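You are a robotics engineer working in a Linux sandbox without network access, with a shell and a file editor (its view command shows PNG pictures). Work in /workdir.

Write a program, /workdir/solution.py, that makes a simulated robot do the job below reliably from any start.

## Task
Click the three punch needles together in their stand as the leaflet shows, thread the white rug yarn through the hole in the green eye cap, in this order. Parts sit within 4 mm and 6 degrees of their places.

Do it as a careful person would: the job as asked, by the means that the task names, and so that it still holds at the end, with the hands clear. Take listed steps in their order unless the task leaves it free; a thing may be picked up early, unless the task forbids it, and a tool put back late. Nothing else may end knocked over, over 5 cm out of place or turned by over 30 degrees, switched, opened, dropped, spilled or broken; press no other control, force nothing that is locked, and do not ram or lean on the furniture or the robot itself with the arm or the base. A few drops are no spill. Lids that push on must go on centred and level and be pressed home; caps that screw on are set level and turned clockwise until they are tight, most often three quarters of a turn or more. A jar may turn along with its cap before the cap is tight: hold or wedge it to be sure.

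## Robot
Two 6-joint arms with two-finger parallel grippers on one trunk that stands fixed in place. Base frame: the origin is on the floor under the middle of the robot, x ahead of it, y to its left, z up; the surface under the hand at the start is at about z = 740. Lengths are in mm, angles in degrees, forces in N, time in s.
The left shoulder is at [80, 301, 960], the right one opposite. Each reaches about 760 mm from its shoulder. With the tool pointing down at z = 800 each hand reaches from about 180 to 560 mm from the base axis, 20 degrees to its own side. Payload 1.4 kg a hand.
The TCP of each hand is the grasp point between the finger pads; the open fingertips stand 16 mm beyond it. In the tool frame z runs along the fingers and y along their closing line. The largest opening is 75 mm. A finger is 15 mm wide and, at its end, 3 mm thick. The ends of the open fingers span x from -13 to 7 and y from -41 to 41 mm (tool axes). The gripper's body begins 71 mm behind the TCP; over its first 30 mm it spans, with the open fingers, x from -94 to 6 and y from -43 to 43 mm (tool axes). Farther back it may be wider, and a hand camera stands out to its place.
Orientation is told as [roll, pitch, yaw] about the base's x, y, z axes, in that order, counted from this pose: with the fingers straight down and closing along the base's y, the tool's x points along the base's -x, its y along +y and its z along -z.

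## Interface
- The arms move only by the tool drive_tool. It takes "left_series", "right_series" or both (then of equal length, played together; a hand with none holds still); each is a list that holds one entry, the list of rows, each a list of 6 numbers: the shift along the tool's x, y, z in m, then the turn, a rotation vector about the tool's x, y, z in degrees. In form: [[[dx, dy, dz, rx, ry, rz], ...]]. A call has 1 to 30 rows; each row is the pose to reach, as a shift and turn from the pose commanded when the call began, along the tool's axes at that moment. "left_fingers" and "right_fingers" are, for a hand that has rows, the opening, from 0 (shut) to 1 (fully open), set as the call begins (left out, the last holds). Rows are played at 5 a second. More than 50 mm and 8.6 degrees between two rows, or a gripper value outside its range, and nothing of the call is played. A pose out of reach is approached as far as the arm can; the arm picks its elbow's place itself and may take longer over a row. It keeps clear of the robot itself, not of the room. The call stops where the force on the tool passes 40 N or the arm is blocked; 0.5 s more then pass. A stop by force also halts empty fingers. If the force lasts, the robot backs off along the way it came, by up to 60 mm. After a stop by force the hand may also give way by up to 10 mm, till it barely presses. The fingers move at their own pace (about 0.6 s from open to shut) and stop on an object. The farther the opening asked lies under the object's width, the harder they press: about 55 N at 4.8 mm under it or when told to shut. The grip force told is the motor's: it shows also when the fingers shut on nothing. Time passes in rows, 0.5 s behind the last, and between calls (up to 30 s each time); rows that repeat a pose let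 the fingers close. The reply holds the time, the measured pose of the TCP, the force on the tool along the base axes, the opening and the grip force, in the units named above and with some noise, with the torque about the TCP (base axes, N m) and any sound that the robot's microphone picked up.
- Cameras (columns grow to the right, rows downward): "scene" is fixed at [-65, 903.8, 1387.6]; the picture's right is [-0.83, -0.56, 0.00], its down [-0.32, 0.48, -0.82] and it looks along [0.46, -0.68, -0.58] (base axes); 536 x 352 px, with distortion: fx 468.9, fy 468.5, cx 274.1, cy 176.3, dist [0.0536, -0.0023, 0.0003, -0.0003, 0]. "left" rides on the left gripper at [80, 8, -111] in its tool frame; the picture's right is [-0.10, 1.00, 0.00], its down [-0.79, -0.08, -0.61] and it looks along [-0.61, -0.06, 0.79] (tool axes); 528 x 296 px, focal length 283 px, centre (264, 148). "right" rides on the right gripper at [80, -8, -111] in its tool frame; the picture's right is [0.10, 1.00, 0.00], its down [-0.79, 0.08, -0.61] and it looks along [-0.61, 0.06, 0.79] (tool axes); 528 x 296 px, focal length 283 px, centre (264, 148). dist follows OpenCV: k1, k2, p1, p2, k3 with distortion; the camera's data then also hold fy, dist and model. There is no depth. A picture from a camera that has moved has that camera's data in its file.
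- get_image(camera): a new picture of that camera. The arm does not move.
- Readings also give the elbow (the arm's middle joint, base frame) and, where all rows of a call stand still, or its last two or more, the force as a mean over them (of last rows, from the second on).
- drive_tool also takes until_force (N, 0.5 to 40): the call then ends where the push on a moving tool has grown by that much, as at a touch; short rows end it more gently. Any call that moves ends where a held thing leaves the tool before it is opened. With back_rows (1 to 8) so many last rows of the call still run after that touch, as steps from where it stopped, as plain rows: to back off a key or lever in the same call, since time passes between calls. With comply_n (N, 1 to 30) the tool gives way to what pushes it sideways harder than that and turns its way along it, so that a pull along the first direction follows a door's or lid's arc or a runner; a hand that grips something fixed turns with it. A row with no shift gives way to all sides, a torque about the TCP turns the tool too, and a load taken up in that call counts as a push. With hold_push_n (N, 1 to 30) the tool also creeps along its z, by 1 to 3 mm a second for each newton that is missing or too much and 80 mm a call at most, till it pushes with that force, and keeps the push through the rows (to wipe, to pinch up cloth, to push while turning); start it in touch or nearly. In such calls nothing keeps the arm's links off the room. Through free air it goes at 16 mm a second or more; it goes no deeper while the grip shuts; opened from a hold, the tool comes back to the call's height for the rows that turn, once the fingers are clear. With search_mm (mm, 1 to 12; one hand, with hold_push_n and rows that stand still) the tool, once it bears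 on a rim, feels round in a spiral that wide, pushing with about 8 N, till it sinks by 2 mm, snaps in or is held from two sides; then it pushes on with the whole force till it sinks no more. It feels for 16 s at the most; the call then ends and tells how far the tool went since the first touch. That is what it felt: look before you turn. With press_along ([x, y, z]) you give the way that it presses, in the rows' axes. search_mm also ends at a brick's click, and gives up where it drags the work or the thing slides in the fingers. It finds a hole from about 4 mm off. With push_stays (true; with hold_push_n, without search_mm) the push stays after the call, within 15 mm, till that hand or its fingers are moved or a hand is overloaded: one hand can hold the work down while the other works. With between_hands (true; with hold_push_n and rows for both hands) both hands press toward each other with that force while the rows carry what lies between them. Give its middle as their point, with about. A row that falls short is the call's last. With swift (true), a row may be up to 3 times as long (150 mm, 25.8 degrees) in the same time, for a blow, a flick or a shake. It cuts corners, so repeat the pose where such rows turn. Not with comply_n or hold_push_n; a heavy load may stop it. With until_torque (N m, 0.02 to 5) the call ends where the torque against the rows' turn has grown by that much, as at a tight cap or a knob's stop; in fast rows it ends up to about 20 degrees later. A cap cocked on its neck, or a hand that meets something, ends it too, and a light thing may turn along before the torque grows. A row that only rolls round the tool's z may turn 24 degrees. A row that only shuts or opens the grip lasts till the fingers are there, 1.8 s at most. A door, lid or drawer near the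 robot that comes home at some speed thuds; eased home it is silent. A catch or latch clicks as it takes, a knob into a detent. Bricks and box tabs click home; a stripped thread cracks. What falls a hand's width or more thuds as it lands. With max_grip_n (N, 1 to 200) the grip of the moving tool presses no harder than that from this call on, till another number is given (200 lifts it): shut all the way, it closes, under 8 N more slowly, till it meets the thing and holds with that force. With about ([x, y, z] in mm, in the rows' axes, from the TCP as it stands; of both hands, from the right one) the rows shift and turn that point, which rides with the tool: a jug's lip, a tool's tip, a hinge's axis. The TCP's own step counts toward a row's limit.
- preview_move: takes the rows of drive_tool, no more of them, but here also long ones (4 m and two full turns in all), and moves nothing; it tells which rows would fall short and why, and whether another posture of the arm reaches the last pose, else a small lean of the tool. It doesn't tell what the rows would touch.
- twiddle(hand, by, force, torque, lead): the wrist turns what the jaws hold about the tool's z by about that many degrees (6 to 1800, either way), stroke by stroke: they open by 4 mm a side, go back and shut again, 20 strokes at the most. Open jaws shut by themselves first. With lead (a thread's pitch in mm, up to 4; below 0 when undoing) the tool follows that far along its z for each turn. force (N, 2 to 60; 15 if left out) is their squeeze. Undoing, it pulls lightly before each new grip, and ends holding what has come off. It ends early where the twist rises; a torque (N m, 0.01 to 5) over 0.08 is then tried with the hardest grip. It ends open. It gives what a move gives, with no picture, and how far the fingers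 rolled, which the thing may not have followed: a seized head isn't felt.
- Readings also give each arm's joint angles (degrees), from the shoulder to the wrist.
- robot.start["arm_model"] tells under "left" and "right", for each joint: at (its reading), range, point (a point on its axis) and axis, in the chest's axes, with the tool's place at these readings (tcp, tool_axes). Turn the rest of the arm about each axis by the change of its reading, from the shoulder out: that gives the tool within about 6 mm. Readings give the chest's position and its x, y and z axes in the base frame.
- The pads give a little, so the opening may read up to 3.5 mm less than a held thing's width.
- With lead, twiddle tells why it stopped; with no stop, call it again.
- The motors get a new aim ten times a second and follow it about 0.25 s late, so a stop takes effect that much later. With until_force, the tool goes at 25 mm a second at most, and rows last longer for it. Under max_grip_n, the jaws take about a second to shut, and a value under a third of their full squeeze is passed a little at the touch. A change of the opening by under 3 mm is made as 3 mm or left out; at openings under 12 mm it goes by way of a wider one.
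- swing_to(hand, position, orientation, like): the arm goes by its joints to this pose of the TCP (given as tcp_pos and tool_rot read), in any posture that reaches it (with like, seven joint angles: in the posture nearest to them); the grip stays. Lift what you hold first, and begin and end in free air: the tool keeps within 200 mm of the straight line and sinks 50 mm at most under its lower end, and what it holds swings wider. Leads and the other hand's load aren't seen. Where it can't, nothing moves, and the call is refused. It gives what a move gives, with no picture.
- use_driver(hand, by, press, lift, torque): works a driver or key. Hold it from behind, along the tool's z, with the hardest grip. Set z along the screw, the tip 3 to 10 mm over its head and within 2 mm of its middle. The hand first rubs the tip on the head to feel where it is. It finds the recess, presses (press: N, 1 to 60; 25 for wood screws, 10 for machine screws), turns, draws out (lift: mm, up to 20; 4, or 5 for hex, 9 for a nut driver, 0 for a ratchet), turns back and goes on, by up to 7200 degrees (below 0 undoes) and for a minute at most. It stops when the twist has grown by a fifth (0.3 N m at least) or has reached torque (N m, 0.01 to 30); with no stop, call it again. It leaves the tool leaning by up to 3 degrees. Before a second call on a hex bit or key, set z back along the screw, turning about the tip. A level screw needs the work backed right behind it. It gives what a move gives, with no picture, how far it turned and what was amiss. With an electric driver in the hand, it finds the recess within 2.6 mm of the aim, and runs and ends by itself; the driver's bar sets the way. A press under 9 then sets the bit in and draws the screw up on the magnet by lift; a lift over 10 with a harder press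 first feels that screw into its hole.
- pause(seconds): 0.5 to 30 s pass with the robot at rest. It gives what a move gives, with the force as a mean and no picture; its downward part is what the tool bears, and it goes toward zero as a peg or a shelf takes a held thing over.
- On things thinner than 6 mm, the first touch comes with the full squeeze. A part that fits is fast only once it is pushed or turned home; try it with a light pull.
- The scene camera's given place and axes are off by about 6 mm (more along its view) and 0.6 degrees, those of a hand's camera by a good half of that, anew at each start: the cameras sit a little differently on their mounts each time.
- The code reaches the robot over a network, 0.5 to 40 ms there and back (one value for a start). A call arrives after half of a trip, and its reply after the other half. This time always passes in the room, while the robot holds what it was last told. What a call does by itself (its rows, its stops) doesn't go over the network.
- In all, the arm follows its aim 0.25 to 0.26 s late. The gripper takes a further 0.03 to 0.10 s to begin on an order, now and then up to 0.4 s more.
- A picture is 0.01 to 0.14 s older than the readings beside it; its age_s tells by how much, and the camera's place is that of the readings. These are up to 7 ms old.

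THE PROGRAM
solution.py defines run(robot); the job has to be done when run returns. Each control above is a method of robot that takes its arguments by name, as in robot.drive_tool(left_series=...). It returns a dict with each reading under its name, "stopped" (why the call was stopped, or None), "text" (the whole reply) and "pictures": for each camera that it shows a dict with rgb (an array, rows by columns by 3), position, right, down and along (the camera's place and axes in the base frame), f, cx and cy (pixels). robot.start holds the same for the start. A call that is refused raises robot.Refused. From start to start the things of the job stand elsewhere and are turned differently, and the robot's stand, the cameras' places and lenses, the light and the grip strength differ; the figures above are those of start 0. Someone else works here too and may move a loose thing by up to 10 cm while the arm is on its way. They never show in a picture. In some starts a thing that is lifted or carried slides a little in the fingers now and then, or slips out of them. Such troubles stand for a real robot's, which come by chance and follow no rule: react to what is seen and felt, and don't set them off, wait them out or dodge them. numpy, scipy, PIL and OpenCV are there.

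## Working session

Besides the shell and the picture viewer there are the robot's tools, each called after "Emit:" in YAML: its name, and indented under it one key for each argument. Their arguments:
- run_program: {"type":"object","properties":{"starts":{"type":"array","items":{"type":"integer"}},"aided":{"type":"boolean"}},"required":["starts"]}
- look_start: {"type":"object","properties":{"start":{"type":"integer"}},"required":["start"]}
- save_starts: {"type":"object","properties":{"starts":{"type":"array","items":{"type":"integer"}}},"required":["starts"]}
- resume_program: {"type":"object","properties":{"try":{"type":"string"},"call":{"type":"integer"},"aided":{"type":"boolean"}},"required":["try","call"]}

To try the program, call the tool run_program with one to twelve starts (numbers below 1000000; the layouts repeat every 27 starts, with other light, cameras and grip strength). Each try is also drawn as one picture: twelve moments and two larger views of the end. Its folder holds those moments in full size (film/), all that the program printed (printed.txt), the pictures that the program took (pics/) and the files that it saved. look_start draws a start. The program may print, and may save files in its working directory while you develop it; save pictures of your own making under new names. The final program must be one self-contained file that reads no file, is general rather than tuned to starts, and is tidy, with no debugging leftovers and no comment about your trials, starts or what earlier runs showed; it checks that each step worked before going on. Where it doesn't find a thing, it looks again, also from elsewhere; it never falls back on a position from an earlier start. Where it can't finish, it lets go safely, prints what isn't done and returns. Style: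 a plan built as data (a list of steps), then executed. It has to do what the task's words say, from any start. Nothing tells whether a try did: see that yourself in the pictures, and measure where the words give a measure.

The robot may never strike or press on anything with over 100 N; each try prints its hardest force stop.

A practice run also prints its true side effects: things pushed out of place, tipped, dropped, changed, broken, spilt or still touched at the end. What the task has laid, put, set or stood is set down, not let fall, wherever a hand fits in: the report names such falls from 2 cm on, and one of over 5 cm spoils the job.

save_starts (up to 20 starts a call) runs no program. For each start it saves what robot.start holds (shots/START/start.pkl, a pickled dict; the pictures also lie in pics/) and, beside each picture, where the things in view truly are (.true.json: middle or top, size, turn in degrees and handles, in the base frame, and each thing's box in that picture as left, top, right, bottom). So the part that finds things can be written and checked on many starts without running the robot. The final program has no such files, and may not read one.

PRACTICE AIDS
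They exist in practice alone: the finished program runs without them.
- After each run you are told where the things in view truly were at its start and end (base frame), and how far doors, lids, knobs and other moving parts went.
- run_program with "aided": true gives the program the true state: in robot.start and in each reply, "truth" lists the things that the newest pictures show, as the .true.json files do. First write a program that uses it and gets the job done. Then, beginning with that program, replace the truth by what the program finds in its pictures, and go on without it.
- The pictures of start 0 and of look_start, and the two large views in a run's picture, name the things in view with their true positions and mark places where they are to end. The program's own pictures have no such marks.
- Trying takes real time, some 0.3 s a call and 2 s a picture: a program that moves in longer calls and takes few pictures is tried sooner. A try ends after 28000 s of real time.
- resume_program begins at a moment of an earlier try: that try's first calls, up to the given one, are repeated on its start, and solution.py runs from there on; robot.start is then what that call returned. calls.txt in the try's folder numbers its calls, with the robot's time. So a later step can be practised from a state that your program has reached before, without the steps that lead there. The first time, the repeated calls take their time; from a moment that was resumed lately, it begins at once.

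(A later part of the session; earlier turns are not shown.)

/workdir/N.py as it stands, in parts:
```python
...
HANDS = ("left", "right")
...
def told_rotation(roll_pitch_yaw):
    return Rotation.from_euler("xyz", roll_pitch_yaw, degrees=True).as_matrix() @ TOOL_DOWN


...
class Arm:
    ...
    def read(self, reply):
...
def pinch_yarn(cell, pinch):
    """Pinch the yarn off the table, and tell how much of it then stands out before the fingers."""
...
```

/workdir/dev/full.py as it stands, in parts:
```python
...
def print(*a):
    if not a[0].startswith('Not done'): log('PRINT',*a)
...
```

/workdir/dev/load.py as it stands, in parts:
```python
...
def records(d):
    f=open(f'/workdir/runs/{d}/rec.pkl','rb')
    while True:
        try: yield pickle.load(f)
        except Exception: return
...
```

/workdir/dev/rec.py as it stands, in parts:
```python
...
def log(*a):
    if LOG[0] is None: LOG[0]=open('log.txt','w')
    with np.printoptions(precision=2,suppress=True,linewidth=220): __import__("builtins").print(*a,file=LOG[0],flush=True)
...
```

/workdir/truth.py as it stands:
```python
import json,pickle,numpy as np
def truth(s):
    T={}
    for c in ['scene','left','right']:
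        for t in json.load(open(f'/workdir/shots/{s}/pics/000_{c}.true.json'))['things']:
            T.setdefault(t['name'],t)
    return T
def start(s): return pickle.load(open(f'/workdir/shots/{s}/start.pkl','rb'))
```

View /workdir/v/m.png

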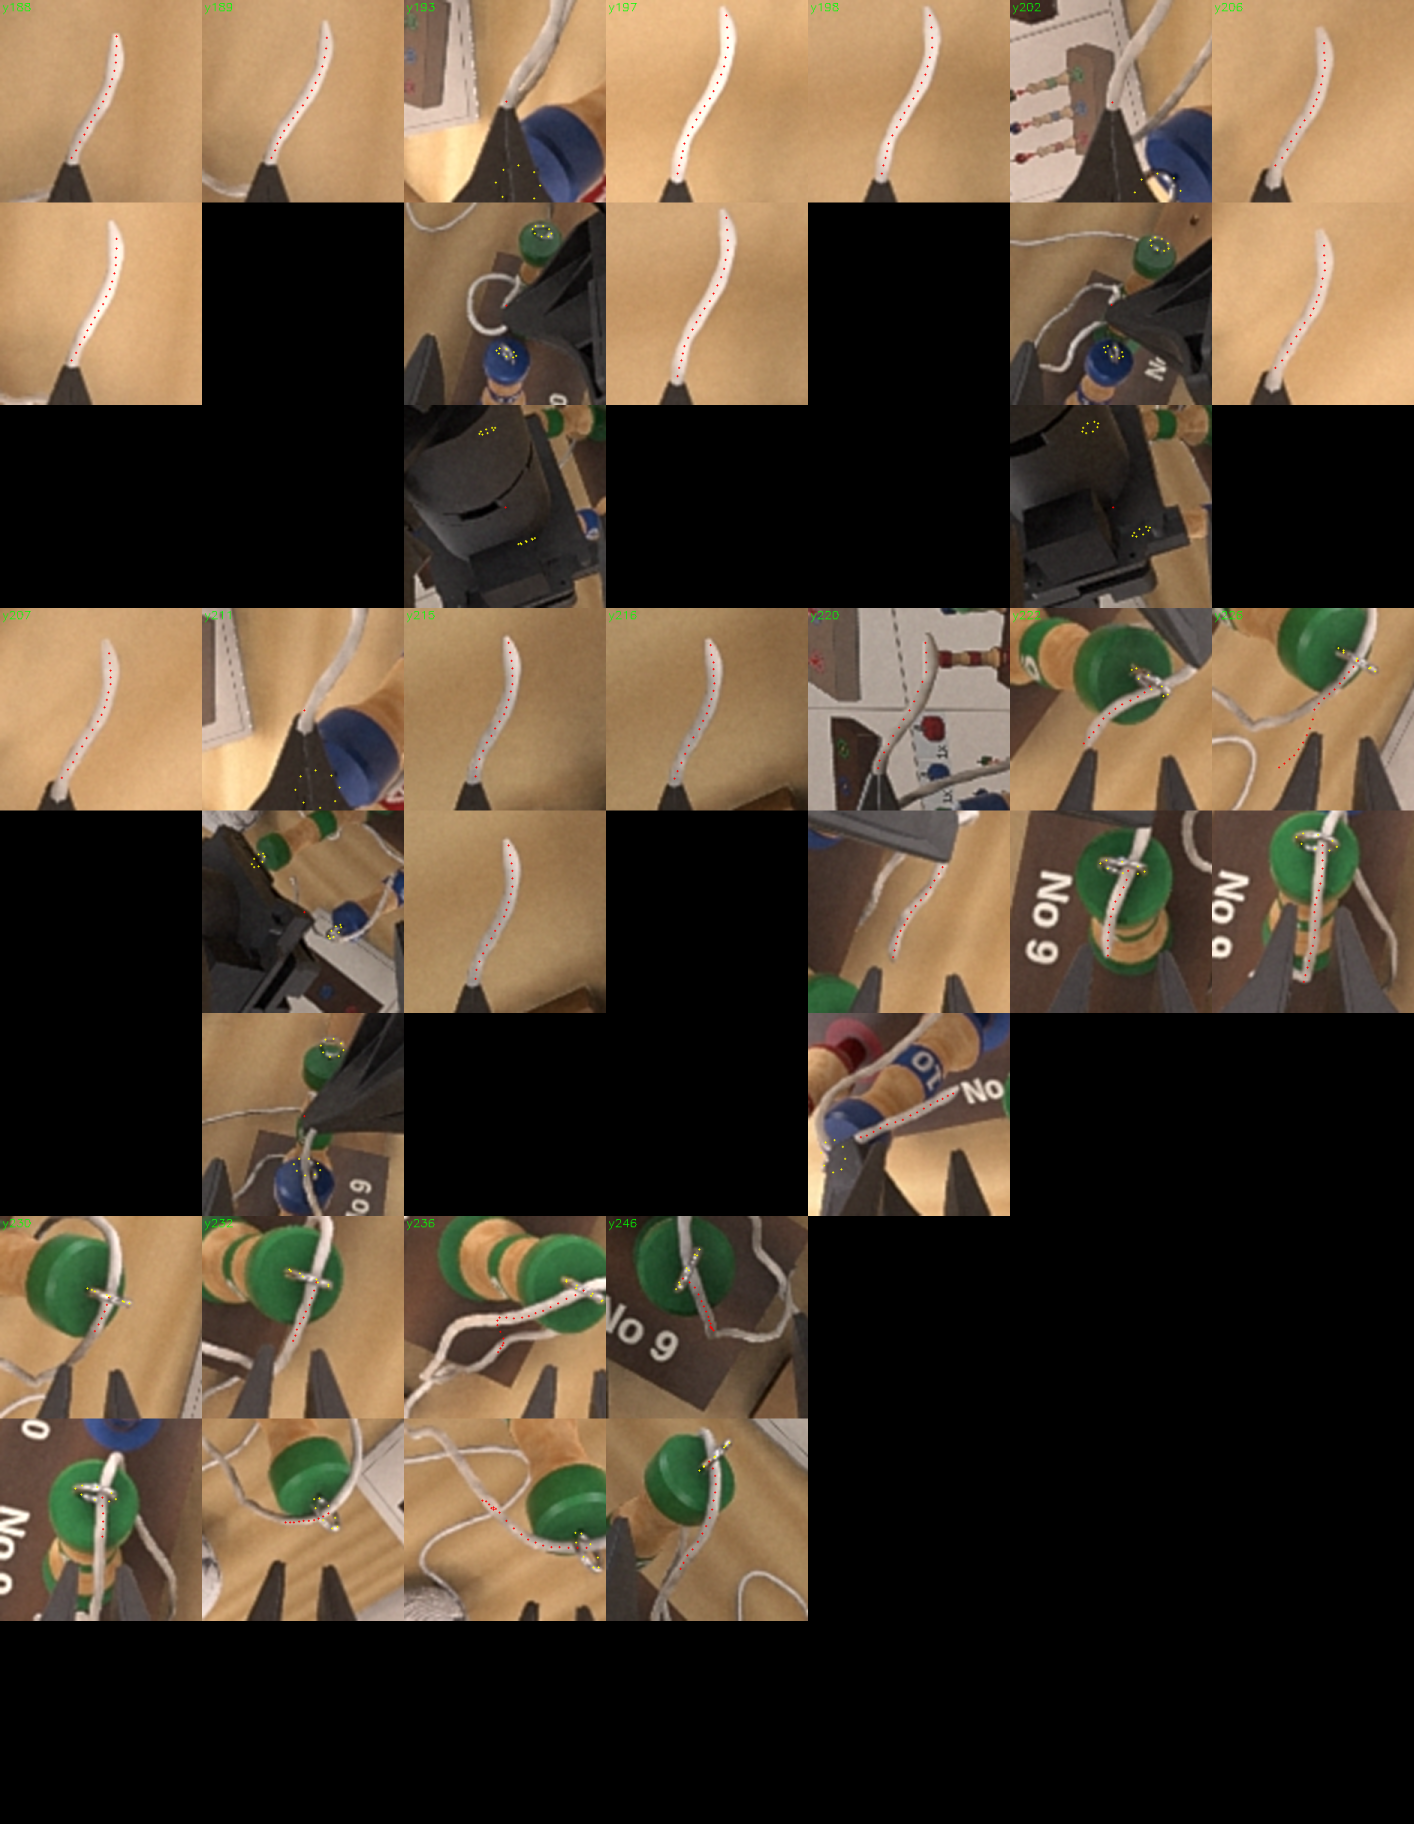

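```bash
cd /workdir/runs && f(){ grep -v "^ *fingers\|checkpoint\| look [0-9]\|feed left\|feed right\|TROUBLE" 035_start$1/log.txt | awk '/>take_yarn/{p=1} p' | sed 's/ *\[call \([0-9]*\)\]/ @\1/; s/\[\[.*\], \[\(.*\)\]\]/tip \1/; s/^ *//' | cut -c1-100 | head -$2 | tr '\n' '|'; echo; }; for s in 16 26 8 20 15; do echo == $s; f $s 90; done
```

```text
== 16
>take_yarn @734|>find_yarn @734|yarn end [ 471. -336.  742.] dir -109 len 529|>pinch_yarn @737|trace 34 37mm tip 33.0, 5.5, -13.8|>feed_yarn @760|trace 33 36mm tip 32.0, 8.5, -12.5|trace 27 29mm tip 26.0, 6.5, 2.5|>beyond_eye @786|PRINT Could not push the yarn into the green eye: no free way for the left arm|>recover @789|>lay_yarn @794|>take_yarn @800|>find_yarn @800|yarn end [ 483. -360.  742.] dir -64 len 217|>pinch_yarn @817|trace 31 33mm tip 30.0, 1.0, -14.0|>feed_yarn @839|trace 31 33mm tip 30.0, 1.0, -14.0|trace 25 26mm tip 24.0, 6.0, 4.5|>beyond_eye @856|PRINT Could not push the yarn into the green eye: no free way for the left arm|>recover @858|>lay_yarn @862|>take_yarn @868|>find_yarn @868|yarn end [ 490. -320.  742.] dir 57 len 75|>pinch_yarn @872|trace 49 52mm tip 48.0, -6.5, -14.0|>lay_yarn @892|>find_yarn @896|yarn end [ 421. -340.  742.] dir 162 len 680|>pinch_yarn @917|trace 29 35mm tip 28.0, -8.2, -14.0|>feed_yarn @937|trace 29 35mm tip 28.0, -8.2, -14.0|trace 26 30mm tip 25.0, -8.0, -7.8|>beyond_eye @952|trace 48 56mm tip 47.0, -2.0, 20.0|beyond 56|>draw_yarn @956|>leave_yarn right @956|>beyond_eye @961|beyond None|>beyond_eye @966|beyond None|>beyond_eye @970|beyond None|PRINT Could not draw the yarn through the green eye: the yarn has come out of the eye|>recover @974|>take_yarn @976|>find_yarn @976|yarn end [568. -79. 742.] dir 109 len 283|>pinch_yarn @994|trace 33 38mm tip 32.0, -13.8, -14.0|>feed_yarn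 @1022|trace 33 38mm tip 32.0, -14.0, -14.0|trace 22 22mm tip 21.0, -3.0, 3.0|>beyond_eye @1042|beyond None|trace 1 0mm tip 0.0, 0.0, 0.0|PRINT Could not push the yarn into the green eye: the yarn has slipped in the fingers|>recover @1054|>lay_yarn @1058|>take_yarn @1063|>find_yarn @1063|yarn end [555.   2. 742.] dir 68 len 105|>pinch_yarn @1107|trace 31 35mm tip 30.0, -14.0, -14.0|>lay_yarn @1137|>find_yarn @1141|yarn end [ 535. -113.  742.] dir 67 len 441|>pinch_yarn @1161|trace 15 19mm tip 14.0, -1.0, -13.8|>lay_yarn @1184|>find_yarn @1188|yarn end [ 532. -117.  742.] dir 24 len 308|>pinch_yarn @1206|trace 46 53mm tip 45.0, 14.0, -14.0|>lay_yarn @1235|>find_yarn @1239|yarn end [428.  50. 742.] dir 64 len 293|>pinch_yarn @1262|trace 1 0mm tip 0.0, 0.0, 0.0|>lay_yarn @1287|PRINT Could not take the end of the yarn: the end of the yarn cannot be taken|>recover @1291|>take_yarn @1294|>find_yarn @1294|yarn end [538. -80. 742.] dir 26 len 250|
== 26
>take_yarn @693|>find_yarn @693|yarn end [528. -59. 742.] dir -118 len 713|>pinch_yarn @697|trace 1 0mm tip 0.0, 0.0, 0.0|>lay_yarn @724|>find_yarn @728|yarn end [516. -52. 742.] dir -133 len 273|>pinch_yarn @747|trace 1 0mm tip 0.0, 0.0, 0.0|>lay_yarn @768|>find_yarn @772|yarn end [422.  -6. 742.] dir -136 len 335|>pinch_yarn @790|trace 45 49mm tip 44.0, 14.0, -14.0|>lay_yarn @817|>find_yarn @821|yarn end [442.  13. 744.] dir -175 len 352|>pinch_yarn @829|trace 23 30mm tip 22.0, 14.0, -13.9|>lay_yarn @852|PRINT Could not take the end of the yarn: the end of the yarn cannot be taken|>recover @856|>take_yarn @858|>find_yarn @858|yarn end [449.  14. 742.] dir 116 len 682|>pinch_yarn @880|trace 46 50mm tip 45.0, 12.0, -14.0|>lay_yarn @906|>find_yarn @910|yarn end [539. 153. 742.] dir -35 len 717|>pinch_yarn @927|trace 22 29mm tip 21.0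, -12.3, -13.8|>feed_yarn @949|trace 22 29mm tip 21.0, -12.3, -13.8|trace 3 2mm tip 2.0, 0.0, -1.3|PRINT Could not push the yarn into the green eye: the yarn has slipped in the fingers|>recover @960|>lay_yarn @963|>take_yarn @970|>find_yarn @970|yarn end [535. 241. 740.] dir 49 len 93|>pinch_yarn @972|trace 37 41mm tip 36.0, 13.8, -14.0|>lay_yarn @996|>find_yarn @1000|yarn end [484. 218. 742.] dir -161 len 685|>pinch_yarn @1024|trace 1 0mm tip 0.0, 0.0, 0.0|>lay_yarn @1043|>find_yarn @1047|yarn end [508. 276. 742.] dir -74 len 465|>pinch_yarn @1068|trace 52 56mm tip 51.0, -5.3, -14.0|>lay_yarn @1091|>find_yarn @1095|yarn end [603. 155. 742.] dir -35 len 703|>pinch_yarn @1115|trace 26 32mm tip 25.0, -10.0, -13.8|>feed_yarn @1139|trace 26 32mm tip 25.0, -10.0, -14.0|trace 15 17mm tip 14.0, -8.8, -3.0|PRINT Could not push the yarn into the green eye: the yarn has slipped in the fingers|>recover @1150|>lay_yarn @1153|>take_yarn @1158|>find_yarn @1158|yarn end [579. 163. 742.] dir -30 len 632|>pinch_yarn @1179|trace 21 26mm tip 20.0, -10.0, -13.3|>feed_yarn @1202|trace 21 26mm tip 20.0, -10.0, -12.8|trace 1 0mm tip 0.0, 0.0, 0.0|PRINT Could not push the yarn into the green eye: the yarn has slipped in the fingers|>recover @1213|>lay_yarn @1217|>take_yarn @1222|>find_yarn @1222|yarn end [556. 207. 742.] dir -87 len 670|>pinch_yarn @1244|trace 37 43mm tip 36.0, 11.5, -14.0|>feed_yarn @1267|trace 55 60mm tip 54.0, -14.0, -14.0|PRINT Could not push the yarn into the green eye: the yarn has slipped in the fingers|>recover @1268|>lay_yarn @1269|>take_yarn @1274|>find_yarn @1274|yarn end [505. 170. 742.] dir -150 len 660|>pinch_yarn @1321|
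== 8
>take_yarn @808|>find_yarn @808|yarn end [ 497. -196.  742.] dir -122 len 701|>pinch_yarn @810|trace 27 28mm tip 26.0, 7.0, -4.5|>feed_yarn @834|trace 31 33mm tip 30.0, 5.0, -10.3|trace 31 31mm tip 30.0, -6.0, 0.5|>beyond_eye @863|trace 27 29mm tip 26.0, -6.5, -8.0|beyond 29|>draw_yarn @867|>take_over left @867|>leave_yarn right @877|PRINT Could not draw the yarn through the green eye: the right arm stopped short|>recover @879|PRINT While clearing the right hand: no free way for the right arm|>leave_yarn left @881|>draw_yarn @888|>beyond_eye @888|beyond None|>beyond_eye @892|beyond None|>beyond_eye @896|beyond None|PRINT Could not draw the yarn through the green eye: the yarn has come out of the eye|>recover @900|>take_yarn @902|>find_yarn @902|PRINT Could not take the end of the yarn: the left arm stopped short|>recover @928|>take_yarn @930|>find_yarn @930|yarn end [386. 256. 742.] dir 92 len 1291|PRINT Could not take the end of the yarn: the end of the yarn cannot be taken|>recover @981|>take_yarn @983|>find_yarn @983|yarn end [ 730. -102.  742.] dir -40 len 634|>pinch_yarn @1033|trace 38 41mm tip 37.0, -2.0, -14.0|>lay_yarn @1058|>find_yarn @1062|yarn end [610. -47. 742.] dir -54 len 637|>pinch_yarn @1078|trace 42 47mm tip 41.0, 14.0, -14.0|>lay_yarn @1101|>find_yarn @1105|yarn end [542.  17. 744.] dir 167 len 132|>pinch_yarn @1111|trace 1 0mm tip 0.0, 0.0, 0.0|>lay_yarn @1131|>find_yarn @1135|yarn end [416. 269. 742.] dir 86 len 499|>pinch_yarn @1150|trace 43 48mm tip 42.0, 13.8, -14.0|>lay_yarn @1173|PRINT Could not take the end of the yarn: the end of the yarn cannot be taken|>recover @1178|>take_yarn @1180|>find_yarn @1180|yarn end [397. 182. 741.] dir -152 len 133|>pinch_yarn @1186|trace 1 0mm tip 0.0, 0.0, 0.0|>lay_yarn @1207|>find_yarn @1211|yarn end [422.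 138. 742.] dir -123 len 164|>pinch_yarn @1231|trace 28 34mm tip 27.0, -14.0, -9.0|>feed_yarn @1253|trace 30 37mm tip 29.0, -14.0, -12.5|trace 1 0mm tip 0.0, 0.0, 0.0|PRINT Could not push the yarn into the green eye: the yarn has slipped in the fingers|>recover @1263|>lay_yarn @1266|>take_yarn @1271|>find_yarn @1271|yarn end [630. 104. 742.] dir -45 len 598|>pinch_yarn @1293|trace 37 42mm tip 36.0, 12.3, -14.0|>lay_yarn @1316|>find_yarn @1320|yarn end [544. 135. 742.] dir -119 len 1491|>pinch_yarn @1337|trace 7 6mm tip 6.0, -0.5, 0.5|>lay_yarn @1359|>find_yarn @1363|yarn end [468. 226. 742.] dir -17 len 1356|>pinch_yarn @1449|trace 7 6mm tip 6.0, 0.0, -2.0|
== 20
>take_yarn @959|>find_yarn @959|yarn end [ 480. -140.  742.] dir -108 len 324|>pinch_yarn @962|trace 33 36mm tip 32.0, 8.0, -12.0|>feed_yarn @983|trace 33 35mm tip 32.0, 7.5, -9.5|trace 37 37mm tip 36.0, -2.5, -3.0|PRINT Could not push the yarn into the green eye: the right arm stopped short|>recover @1003|>lay_yarn @1006|>take_yarn @1012|>find_yarn @1012|yarn end [352. -92. 741.] dir -115 len 76|>pinch_yarn @1014|trace 14 16mm tip 13.0, 3.0, -9.0|>lay_yarn @1039|>find_yarn @1043|yarn end [371. -98. 742.] dir -99 len 641|>pinch_yarn @1118|trace 33 36mm tip 32.0, 5.0, -14.0|>lay_yarn @1143|>find_yarn @1147|yarn end [401.   6. 742.] dir 25 len 123|>pinch_yarn @1155|trace 53 57mm tip 52.0, -5.5, -13.8|>lay_yarn @1179|>find_yarn @1183|yarn end [438.  57. 740.] dir 44 len 105|>pinch_yarn @1187|trace 32 35mm tip 31.0, -3.0, -14.0|>feed_yarn @1210|trace 34 37mm tip 33.0, -1.0, -14.0|trace 23 23mm tip 22.0, -5.0, -2.0|>beyond_eye @1226|beyond None|trace 1 0mm tip 0.0, 0.0, 0.0|PRINT Could not push the yarn into the green eye: the yarn has slipped in the fingers|>recover @1242|>lay_yarn @1245|>take_yarn @1251|>find_yarn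 @1251|yarn end [389.  77. 741.] dir 83 len 198|>pinch_yarn @1255|trace 31 36mm tip 30.0, -12.0, -14.0|>feed_yarn @1279|trace 31 36mm tip 30.0, -12.0, -14.0|trace 1 0mm tip 0.0, 0.0, 0.0|PRINT Could not push the yarn into the green eye: the yarn has slipped in the fingers|>recover @1290|>lay_yarn @1293|>take_yarn @1298|>find_yarn @1298|yarn end [367.  95. 740.] dir 116 len 72|>pinch_yarn @1300|trace 17 24mm tip 16.0, -14.0, -13.8|>lay_yarn @1323|>find_yarn @1327|yarn end [340.  94. 740.] dir 151 len 61|>pinch_yarn @1329|trace 33 37mm tip 32.0, -8.0, -14.0|>feed_yarn @1353|trace 33 37mm tip 32.0, -8.0, -14.0|trace 1 0mm tip 0.0, 0.0, 0.0|PRINT Could not push the yarn into the green eye: the yarn has slipped in the fingers|>recover @1363|>lay_yarn @1367|>take_yarn @1373|>find_yarn @1373|yarn end [334. 129. 740.] dir 94 len 67|>pinch_yarn @1375|trace 34 37mm tip 33.0, -6.5, -14.0|>feed_yarn @1397|trace 34 37mm tip 33.0, -6.5, -14.0|trace 13 14mm tip 12.0, -5.3, -0.5|PRINT Could not push the yarn into the green eye: the yarn has slipped in the fingers|>recover @1408|>lay_yarn @1411|>take_yarn @1418|>find_yarn @1418|yarn end [354. 160. 740.] dir 66 len 204|>pinch_yarn @1420|trace 32 37mm tip 31.0, -12.5, -13.8|>feed_yarn @1443|trace 32 37mm tip 31.0, -12.5, -14.0|trace 1 0mm tip 0.0, 0.0, 0.0|PRINT Could not push the yarn into the green eye: the yarn has slipped in the fingers|>recover @1454|>lay_yarn @1457|>take_yarn @1464|
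== 15
>take_yarn @816|>find_yarn @816|yarn end [ 780. -101.  742.] dir -4 len 703|>pinch_yarn @822|trace 12 12mm tip 11.0, 4.5, -1.5|>lay_yarn @855|>find_yarn @859|yarn end [ 639. -193.  742.] dir 1 len 457|>pinch_yarn @886|trace 1 0mm tip 0.0, 0.0, 0.0|>lay_yarn @909|>find_yarn @913|yarn end [ 637. -190.  744.] dir 6 len 378|>pinch_yarn @921|trace 1 0mm tip 0.0, 0.0, 0.0|>lay_yarn @946|>find_yarn @950|yarn end [ 665. -314.  742.] dir -21 len 212|>pinch_yarn @1001|trace 1 0mm tip 0.0, 0.0, 0.0|>lay_yarn @1025|PRINT Could not take the end of the yarn: the end of the yarn cannot be taken|>recover @1029|>take_yarn @1031|>find_yarn @1031|yarn end [ 652. -129.  742.] dir 33 len 203|>pinch_yarn @1058|PRINT Could not take the end of the yarn: the right arm stopped short|>recover @1063|>take_yarn @1065|>find_yarn @1065|yarn end [ 661. -317.  742.] dir -19 len 195|>pinch_yarn @1109|trace 39 43mm tip 38.0, 10.3, -14.0|>lay_yarn @1129|>find_yarn @1133|yarn end [ 410. -248.  742.] dir -134 len 180|>pinch_yarn @1153|trace 36 39mm tip 35.0, 6.0, -13.8|>feed_yarn @1176|trace 36 39mm tip 35.0, 6.0, -14.0|trace 30 32mm tip 29.0, -0.5, -12.5|>beyond_eye @1195|trace 55 62mm tip 54.0, -7.0, 14.0|beyond 62|>draw_yarn @1199|>take_over left @1199|>leave_yarn right @1209|>leave_yarn left @1215|>beyond_eye @1220|trace 6 5mm tip 5.0, -2.8, 0.0|beyond 5|>beyond_eye @1225|beyond None|>beyond_eye @1232|trace 55 61mm tip 54.0, -4.5, 8.5|beyond 61|>check_eye @1237|>square_eye green cap @1237|>eye_error green cap @1237|>read_eye green cap @1237|>read_eye green cap @1239|>read_eye green cap @1241|eye error 0.0|>beyond_eye @1243|trace 15 17mm tip 14.0, -8.5, 2.0|beyond 17|END calls 1249 t 2102 cpu 157 fails 3 left 0 []|
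```

View /workdir/runs/035_start16/film.png

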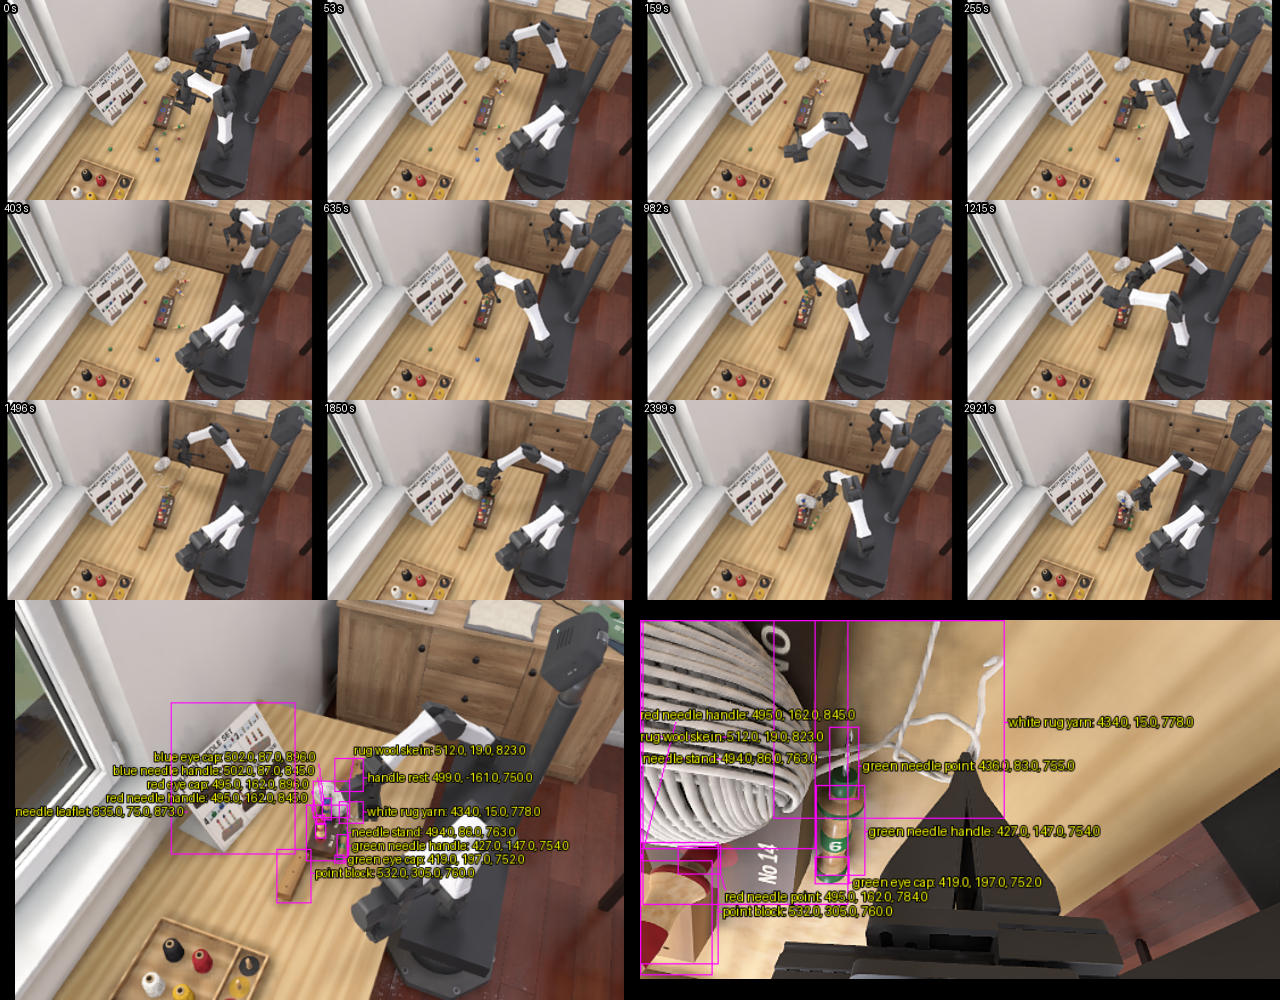

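```bash
cd /workdir/dev && cat looks.py | head -40; cat > ymont.py <<'EOF'
import cv2,glob,numpy as np,sys
ims=[]
for a in sys.argv[1:]:
    d,*ks=a.split(':')
    fs=sorted(glob.glob(f'/workdir/runs/{d}/y*.png'))
    for k in ks[0].split(','):
        f=fs[int(k)];im=cv2.imread(f)[:540];cv2.putText(im,d[9:]+' '+f.split('/')[-1][:4],(3,18),0,.7,(0,255,0),2);ims.append(cv2.resize(im,None,fx=.6,fy=.6,interpolation=cv2.INTER_AREA))
while len(ims)%8: ims.append(0*ims[0])
cv2.imwrite('/workdir/v/m.png',np.vstack([np.hstack(ims[i:i+8]) for i in range(0,len(ims),8)]))
EOF
python3 ymont.py 035_start26:0,1,2,3,4,5,7 035_start15:0,1,2,3,4,5 035_start21:3 035_start20:3,4
```

```text
from load import *
import N
class Un(pickle.Unpickler):
    def persistent_load(self,k): return None if k=='robot' else getattr(N,k[6:])
class FakeArm: pass
def looks(d):
    f=open(f'/workdir/runs/{d}/looks.pkl','rb')
    while True:
        try: k,n,B,p,furn,gaps,T=Un(f).load()
        except EOFError: return
        for h in HANDS:
            if (h,'stretch') not in B.slots: B.renew((h,'stretch'),*ARM_ERRORS['stretch'][::-1])
        cell=Cell.__new__(Cell);cell.belief=B;cell.furniture=furn;cell.arms={};cell.rng=np.random.default_rng(0)
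        for h in HANDS:
            a=FakeArm();a.q=p.postures[h];a.gap=gaps[h];a.tool=B.tool(h,a.q);cell.arms[h]=a
        p.rgb=p.rgb.astype(np.float32);p.after=p.place;cell.situate(p)
        yield k,n,cell,p,{t['name']:t for t in T or []}
def crop(p,point,half=22,scale=5,pts=None,col=(0,255,255)):
    u=np.round(p.project(point)).astype(int);im=cv2.copyMakeBorder(p.rgb.clip(0,255).astype(np.uint8)[...,::-1],200,200,200,200,0)
    im=cv2.resize(im[u[1]+200-half:u[1]+200+half,u[0]+200-half:u[0]+200+half],None,fx=scale,fy=scale,interpolation=cv2.INTER_CUBIC)
    if pts is not None:
        for v in p.project(pts): cv2.circle(im,tuple(int(x) for x in np.round((v-u+half+.5)*scale-.5)),1,col,-1)
    return im
```

View /workdir/v/m.png

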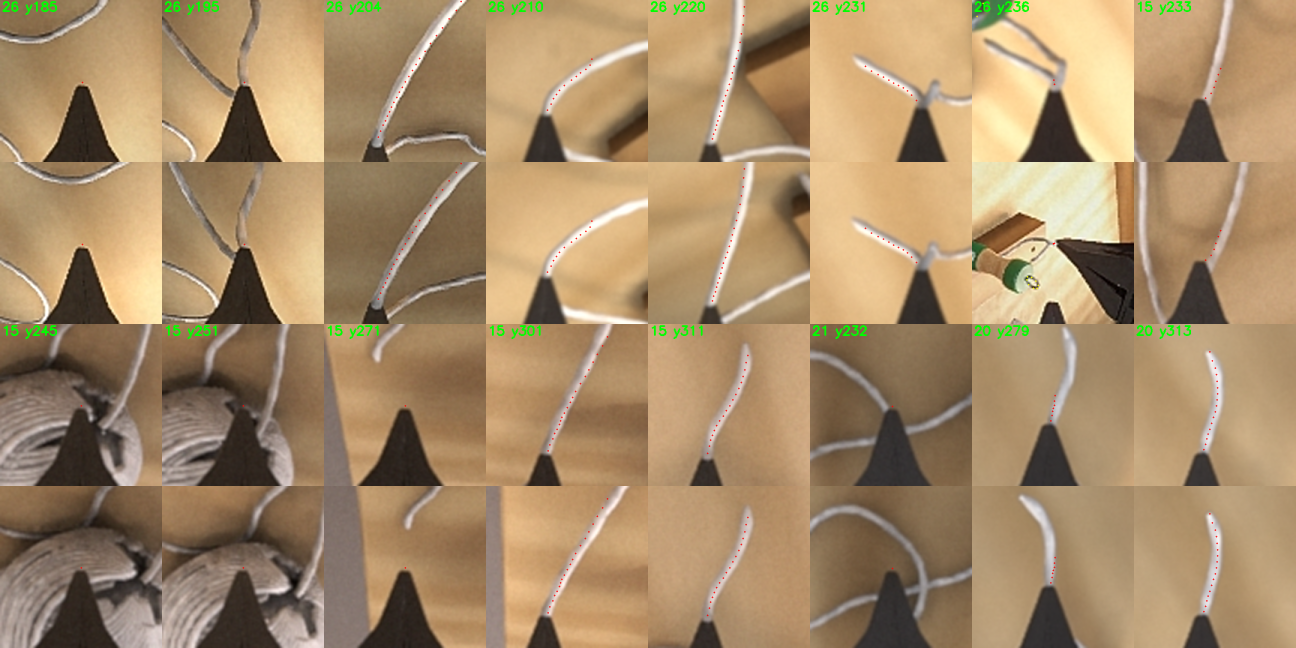

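```bash
cd /workdir/dev && cat > t_pinches.py <<'EOF'
from load import *
import re,glob
for d in sys.argv[1:]:
    L=open(f'/workdir/runs/{d}/log.txt').read().split('\n');R=list(records(d))
    for k,l in enumerate(L):
        m=re.search(r'>pinch_yarn.*\[call (\d+)\]',l)
        if not m: continue
        c=int(m[1]);tr=next((x for x in L[k+1:k+14] if ' trace ' in x),' trace ? ?').split()[1]
        for i in range(c,min(c+45,len(R))):
            n,kw,r=R[i]
            hand=[h for h in HANDS if kw.get(h+'_fingers')==0]
            if hand:
                h=hand[0];hist=[(r[h+'_tcp_pos'][2],(r.get(h+'_mean force') or r[h+'_ft_force'])[2]) for n,kw,r in R[i-12:i+2] if n=='drive_tool' and r.get(h+'_mean force')]
                Rm=told_rotation(r[h+'_tool_rot'])
                print(d[9:],c,h[0],'trace',tr,np.round(r[h+'_tcp_pos'][:2]),'rise %.0f bank %.0f'%tuple(np.degrees(np.arcsin(Rm[2,:2]))),'gap',R[i+1][2][h+'_finger_gap'],' '.join(f'{z:.0f}/{f:.0f}' for z,f in hist[-7:]));break
EOF
python3 t_pinches.py 035_start26 035_start15 035_start21 035_start17 035_start20 035_start23 035_start16 2>&1 | cut -c1-150 | head -70
```

```text
26 697 r trace 1 [552. -23.] rise -29 bank -9 gap 0.0 765/1 764/1 762/3 762/4 762/5 761/4 761/4
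26 747 r trace 1 [549. -22.] rise -32 bank -3 gap 0.0 765/0 765/1 760/3 760/3 760/5 760/3 760/3
26 790 r trace 45 [548. -50.] rise -29 bank 2 gap 0.0 763/2 763/3 762/3 762/4 762/6 761/7 761/7
26 829 l trace 23 [413. -13.] rise -9 bank -1 gap 0.0 763/1 764/1 760/1 759/3 759/5 758/5 758/5
26 880 l trace 46 [453. -40.] rise -19 bank -2 gap 0.0 763/1 761/1 761/1 761/4 760/5 760/5 760/5
26 927 l trace 22 [516. 168.] rise 2 bank -1 gap 0.0 760/1 760/1 758/3 758/4 758/5 758/5 758/5
26 972 l trace 37 [521. 218.] rise -8 bank -0 gap 0.0 760/1 757/3 757/3 756/4 756/5 756/5 756/5
26 1024 l trace 1 [525. 233.] rise -7 bank -1 gap 0.0 763/1 758/3 758/3 757/3 757/6 757/5 757/5
26 1068 l trace 52 [506. 296.] rise -3 bank -0 gap 0.0 761/1 757/2 756/3 756/4 756/6 756/6 756/6
26 1115 l trace 26 [570. 167.] rise 13 bank -5 gap 0.0 762/1 759/3 759/3 759/4 759/6 758/7 758/6
26 1179 l trace 21 [550. 172.] rise 5 bank -4 gap 0.0 760/0 758/3 758/2 758/4 757/6 757/6 757/5
26 1244 l trace 37 [562. 230.] rise 12 bank 3 gap 0.0 759/3 759/1 759/2 759/4 758/6 758/4 758/5
26 1321 l trace 1 [538. 194.] rise -12 bank -1 gap 0.0 762/1 758/3 758/3 758/4 757/6 757/7 757/7
26 1429 l trace 12 [532. 226.] rise -9 bank -1 gap 0.0 760/1 760/1 758/3 757/5 758/5 758/5
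26 1476 l trace 1 [580. 206.] rise -14 bank -6 gap 0.0 759/1 759/1 758/4 758/4 758/7 757/5 757/5
15 822 r trace 12 [ 626. -100.] rise 16 bank -11 gap 0.0 753/1 753/2 753/3 752/4 752/5 752/4 752/3
15 886 r trace 1 [ 600. -187.] rise -29 bank 2 gap 0.0 756/1 756/2 756/2 755/4 755/6 755/5 755/4
15 921 r trace 1 [ 597. -186.] rise -27 bank 1 gap 0.0 758/1 756/2 756/2 756/4 755/5 755/5 755/5
15 1001 r trace 1 [ 630. -302.] rise -29 bank 5 gap 0.0 756/2 756/2 756/2 756/4 756/6 755/5 755/4
15 1058 r trace ? [ 625. -145.] rise 25 bank 19 gap 0.0 771/-2 791/1
15 1109 r trace 39 [ 626. -302.] rise -34 bank 3 gap 0.0 758/1 757/1 755/1 755/2 754/5 755/3 755/3
15 1153 r trace 36 [ 440. -217.] rise -1 bank 3 gap 0.0 758/1 756/1 753/2 753/3 753/5 753/4 753/4
21 732 r trace 32 [ 541. -329.] rise -1 bank 4 gap 0.0 757/-1 752/3 752/2 752/3 752/5 751/3 751/3
21 854 r trace 1 [ 554. -172.] rise 14 bank 2 gap 0.0 759/1 760/1 760/1 759/4 758/5 758/3 758/3
21 898 r trace 39 [ 520. -163.] rise -10 bank 4 gap 0.0 760/1 755/3 755/2 755/4 755/5 755/4 755/4
17 680 r trace 33 [ 485. -253.] rise -3 bank -1 gap 0.0 757/1 755/1 755/2 754/3 754/5 754/4 754/4
17 724 r trace 39 [395. -66.] rise 1 bank 3 gap 0.0 765/-1 760/1 758/1 756/4 756/5 756/5 756/5
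17 767 r trace 34 [ 397. -107.] rise -3 bank -1 gap 0.0 756/1 754/2 754/2 754/4 753/5 753/5 753/6
17 810 l trace 35 [398. -17.] rise -10 bank 1 gap 0.0 760/1 759/2 759/2 759/2 759/5 759/4 759/4
20 962 r trace 33 [ 480. -104.] rise -5 bank 2 gap 0.0 761/-0 761/1 758/1 756/4 756/5 756/6 756/6
20 1014 l trace 14 [364. -65.] rise 9 bank 1 gap 0.0 762/1 762/1 757/2 757/3 757/5 757/4 757/4
20 1118 l trace 33 [367. -62.] rise 7 bank -2 gap 0.0 759/1 758/1 758/2 758/4 757/5 757/5 757/5
20 1155 l trace 53 [362.  -7.] rise 1 bank 1 gap 0.0 762/1 759/3 759/3 758/4 758/5 758/5 758/6
20 1187 l trace 32 [408.  34.] rise 5 bank 0 gap 0.0 764/1 761/1 761/1 759/3 758/5 758/5 758/5
20 1255 l trace 31 [376.  39.] rise 1 bank 1 gap 0.0 758/2 758/3 758/3 758/4 758/6 758/6 758/6
20 1300 l trace 17 [379.  63.] rise 0 bank 1 gap 0.0 763/1 762/1 758/2 758/3 757/5 757/5 757/5
20 1329 l trace 33 [367.  75.] rise -0 bank 1 gap 0.0 760/1 757/2 757/2 757/4 757/6 757/6 757/6
20 1375 l trace 34 [330.  94.] rise 1 bank 1 gap 0.0 762/1 758/2 758/3 758/4 758/5 758/5 758/6
20 1420 l trace 32 [334. 126.] rise 1 bank 0 gap 0.0 761/1 759/2 758/1 757/3 757/6 757/6 757/6
20 1466 l trace 35 [351. 158.] rise 1 bank -0 gap 0.0 762/1 759/2 757/3 757/4 757/6 757/5 757/6
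23 930 r trace 37 [ 528. -148.] rise -12 bank -4 gap 0.0 760/0 759/3 759/1 758/4 758/6 757/6 758/6
16 737 r trace 34 [ 488. -302.] rise 0 bank -1 gap 0.0 760/-1 758/1 756/4 755/4 755/6 755/5 755/6
16 817 r trace 31 [ 471. -326.] rise 11 bank 0 gap 0.0 760/2 757/2 757/3 756/3 756/5 756/5 756/5
16 872 r trace 49 [ 465. -347.] rise 14 bank 2 gap 0.0 763/1 759/1 757/1 757/3 756/6 756/6 756/7
16 917 r trace 29 [ 453. -356.] rise -1 bank -0 gap 0.0 755/1 755/1 755/2 755/4 754/6 754/5 754/6
16 994 r trace 33 [ 580. -113.] rise 3 bank 10 gap 0.0 761/1 759/3 759/3 759/4 758/5 758/2 758/2
16 1107 r trace 31 [541. -66.] rise -28 bank -3 gap 0.0 760/-0 760/1 760/3 760/4 759/7 758/9 758/9
16 1161 l trace 15 [447. -98.] rise -36 bank 0 gap 0.0 767/1 764/2 764/3 764/4 764/6 764/6 764/6
16 1206 l trace 46 [ 426. -121.] rise 9 bank 8 gap 0.0 764/2 764/2 764/4 763/4 763/6 762/6 762/6
16 1262 l trace 1 [416.   3.] rise 11 bank 3 gap 0.0 761/1 760/2 760/2 759/4 758/5 758/5 758/5
16 1333 l trace 21 [456. -71.] rise 22 bank 2 gap 2.9 766/1 763/3 762/2 762/3 762/5 762/4 762/4
16 1380 l trace 1 [395.  27.] rise 10 bank 3 gap 0.0 759/2 759/2 759/2 760/3 759/5 759/5 759/6
16 1434 l trace 34 [412.  21.] rise 11 bank 1 gap 0.0 760/1 759/1 760/2 759/3 759/5 759/4 758/4
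16 1488 l trace 1 [362. 102.] rise 1 bank -4 gap 0.0 762/1 761/1 759/4 759/4 758/7 758/7 758/7
16 1519 r trace 22 [366. 148.] rise -6 bank -10 gap 0.0 765/1 764/1 764/4 764/4 764/6 763/6 763/6
16 1573 r trace 45 [398.  40.] rise 2 bank -2 gap 0.0 761/2 761/3 761/3 760/4 760/5 760/5 760/5
16 1653 r trace 40 [403.  39.] rise -6 bank -3 gap 0.0 766/2 762/1 761/4 761/4 760/5 760/6 760/6
```

```bash
cd /workdir && python3 -c "
from truth import *
import numpy as np
print(truth(0)['white rug yarn'])
for s in range(27):
    T=truth(s);y=T.get('white rug yarn')
    if not y: print(s,'none');continue
    c=np.array(y['corners']);st=T['needle stand'];a=np.radians(st['yaw']);eye=np.array(st['centre'][:2])+75*np.array([np.cos(a),np.sin(a)])+8*np.array([-np.sin(a),np.cos(a)])
    B=np.array([80,-301]);L=np.array([80,301]);n=np.linalg.norm
    print(s,'anchor',c[0,:2].round(),'mid',c[1,:2].round(),'tip',c[2].round(),'r tip %.0f mid %.0f'%(n(c[2,:2]-B),n(c[1,:2]-B)),'| yaw',st['yaw'],'eye',eye.round(),'rR %.0f rL %.0f'%(n(eye-B),n(eye-L)),'anchor-eye %.0f'%n(eye-c[0,:2]))
"
```

```text
{'name': 'white rug yarn', 'centre': [523.0, -133.0, 743.0], 'corners': [[603.0, -63.0, 756.0], [523.0, 10.0, 741.0], [424.0, -241.0, 741.0], [534.0, -262.0, 741.0]], 'top_z': 773.0, 'box': [268, 100, 355, 141]}
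0 anchor [603. -63.] mid [523.  10.] tip [ 424. -241.  741.] r tip 349 mid 541 | yaw 98.0 eye [496. 245.] rR 686 rL 419 anchor-eye 326
1 anchor [733.  10.] mid [614.  74.] tip [ 594. -194.  741.] r tip 525 mid 653 | yaw -7.0 eye [525. 217.] rR 683 rL 453 anchor-eye 293
2 anchor [ 715. -125.] mid [614. -36.] tip [ 535. -292.  741.] r tip 455 mid 596 | yaw -1.0 eye [535.  86.] rR 597 rL 503 anchor-eye 277
3 anchor [ 758. -119.] mid [748. -22.] tip [ 474. -235.  741.] r tip 399 mid 724 | yaw -53.0 eye [411. 132.] rR 545 rL 371 anchor-eye 429
4 anchor [702. -97.] mid [607.  -1.] tip [ 510. -251.  741.] r tip 433 mid 606 | yaw 12.0 eye [419. 225.] rR 626 rL 347 anchor-eye 429
5 anchor [ 530. -110.] mid [528. -94.] tip [ 260. -146.  755.] r tip 238 mid 494 | yaw -90.0 eye [454. 155.] rR 590 rL 401 anchor-eye 276
6 anchor [ 596. -128.] mid [510. -24.] tip [ 392. -265.  741.] r tip 314 mid 511 | yaw -90.0 eye [454.  55.] rR 516 rL 448 anchor-eye 232
7 anchor [ 689. -182.] mid [602. -79.] tip [ 487. -322.  741.] r tip 408 mid 567 | yaw -92.0 eye [496.   5.] rR 517 rL 511 anchor-eye 268
8 anchor [715. -95.] mid [646.  20.] tip [ 492. -199.  741.] r tip 424 mid 651 | yaw 76.0 eye [352. 250.] rR 614 rL 277 anchor-eye 500
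9 anchor [570. -18.] mid [527.   2.] tip [ 424. -241.  741.] r tip 349 mid 540 | yaw -89.0 eye [446.  95.] rR 540 rL 420 anchor-eye 168
10 anchor [ 696. -354.] mid [ 670. -275.] tip [ 505. -261.  757.] r tip 427 mid 591 | yaw 162.0 eye [348.  79.] rR 465 rL 348 anchor-eye 555
11 anchor [ 610. -163.] mid [517. -66.] tip [ 416. -315.  741.] r tip 336 mid 496 | yaw -90.0 eye [454.  55.] rR 516 rL 448 anchor-eye 268
12 anchor [712.  73.] mid [578.  63.] tip [ 424. -191.  741.] r tip 361 mid 617 | yaw -87.0 eye [468. 162.] rR 604 rL 412 anchor-eye 260
13 anchor [656. -72.] mid [566.  28.] tip [ 458. -218.  741.] r tip 387 mid 587 | yaw -18.0 eye [563. 169.] rR 674 rL 500 anchor-eye 259
14 anchor [ 762. -105.] mid [752. -44.] tip [ 527. -166.  741.] r tip 467 mid 719 | yaw 1.0 eye [592. 136.] rR 673 rL 538 anchor-eye 295
15 anchor [ 759. -288.] mid [755. -94.] tip [628. -49. 741.] r tip 603 mid 706 | yaw -90.0 eye [554. 105.] rR 624 rL 513 anchor-eye 443
16 anchor [ 716. -306.] mid [ 692. -268.] tip [ 490. -287.  741.] r tip 410 mid 613 | yaw -84.0 eye [510.  12.] rR 532 rL 518 anchor-eye 379
17 anchor [ 677. -112.] mid [572. -41.] tip [ 474. -291.  741.] r tip 394 mid 556 | yaw -90.0 eye [504.  55.] rR 554 rL 490 anchor-eye 240
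18 anchor [665.  23.] mid [649.  31.] tip [ 464. -145.  741.] r tip 414 mid 659 | yaw -90.0 eye [504. 155.] rR 623 rL 448 anchor-eye 208
19 anchor [693.  -9.] mid [561.  46.] tip [ 424. -191.  741.] r tip 361 mid 593 | yaw -90.0 eye [454. 155.] rR 590 rL 401 anchor-eye 290
20 anchor [682.  21.] mid [620.  91.] tip [ 474. -141.  741.] r tip 425 mid 667 | yaw 17.0 eye [467. 337.] rR 746 rL 389 anchor-eye 382
21 anchor [ 653. -314.] mid [ 615. -124.] tip [ 482. -103.  741.] r tip 448 mid 564 | yaw -87.0 eye [518.   3.] rR 533 rL 530 anchor-eye 344
22 anchor [643. -64.] mid [546.  29.] tip [ 456. -224.  741.] r tip 384 mid 571 | yaw -90.0 eye [477. 161.] rR 609 rL 421 anchor-eye 280
23 anchor [ 713. -155.] mid [579. -28.] tip [ 524. -191.  741.] r tip 457 mid 569 | yaw -179.0 eye [386. 160.] rR 553 rL 337 anchor-eye 454
24 anchor [ 640. -148.] mid [530. -50.] tip [ 424. -291.  741.] r tip 344 mid 515 | yaw -87.0 eye [449.  59.] rR 515 rL 441 anchor-eye 281
25 anchor [745.  78.] mid [666. 187.] tip [533. -46. 741.] r tip 520 mid 763 | yaw -90.0 eye [504. 205.] rR 660 rL 435 anchor-eye 272
26 anchor [750.  55.] mid [674. 167.] tip [533. -62. 741.] r tip 512 mid 756 | yaw 83.0 eye [374. 410.] rR 770 rL 314 anchor-eye 517
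```

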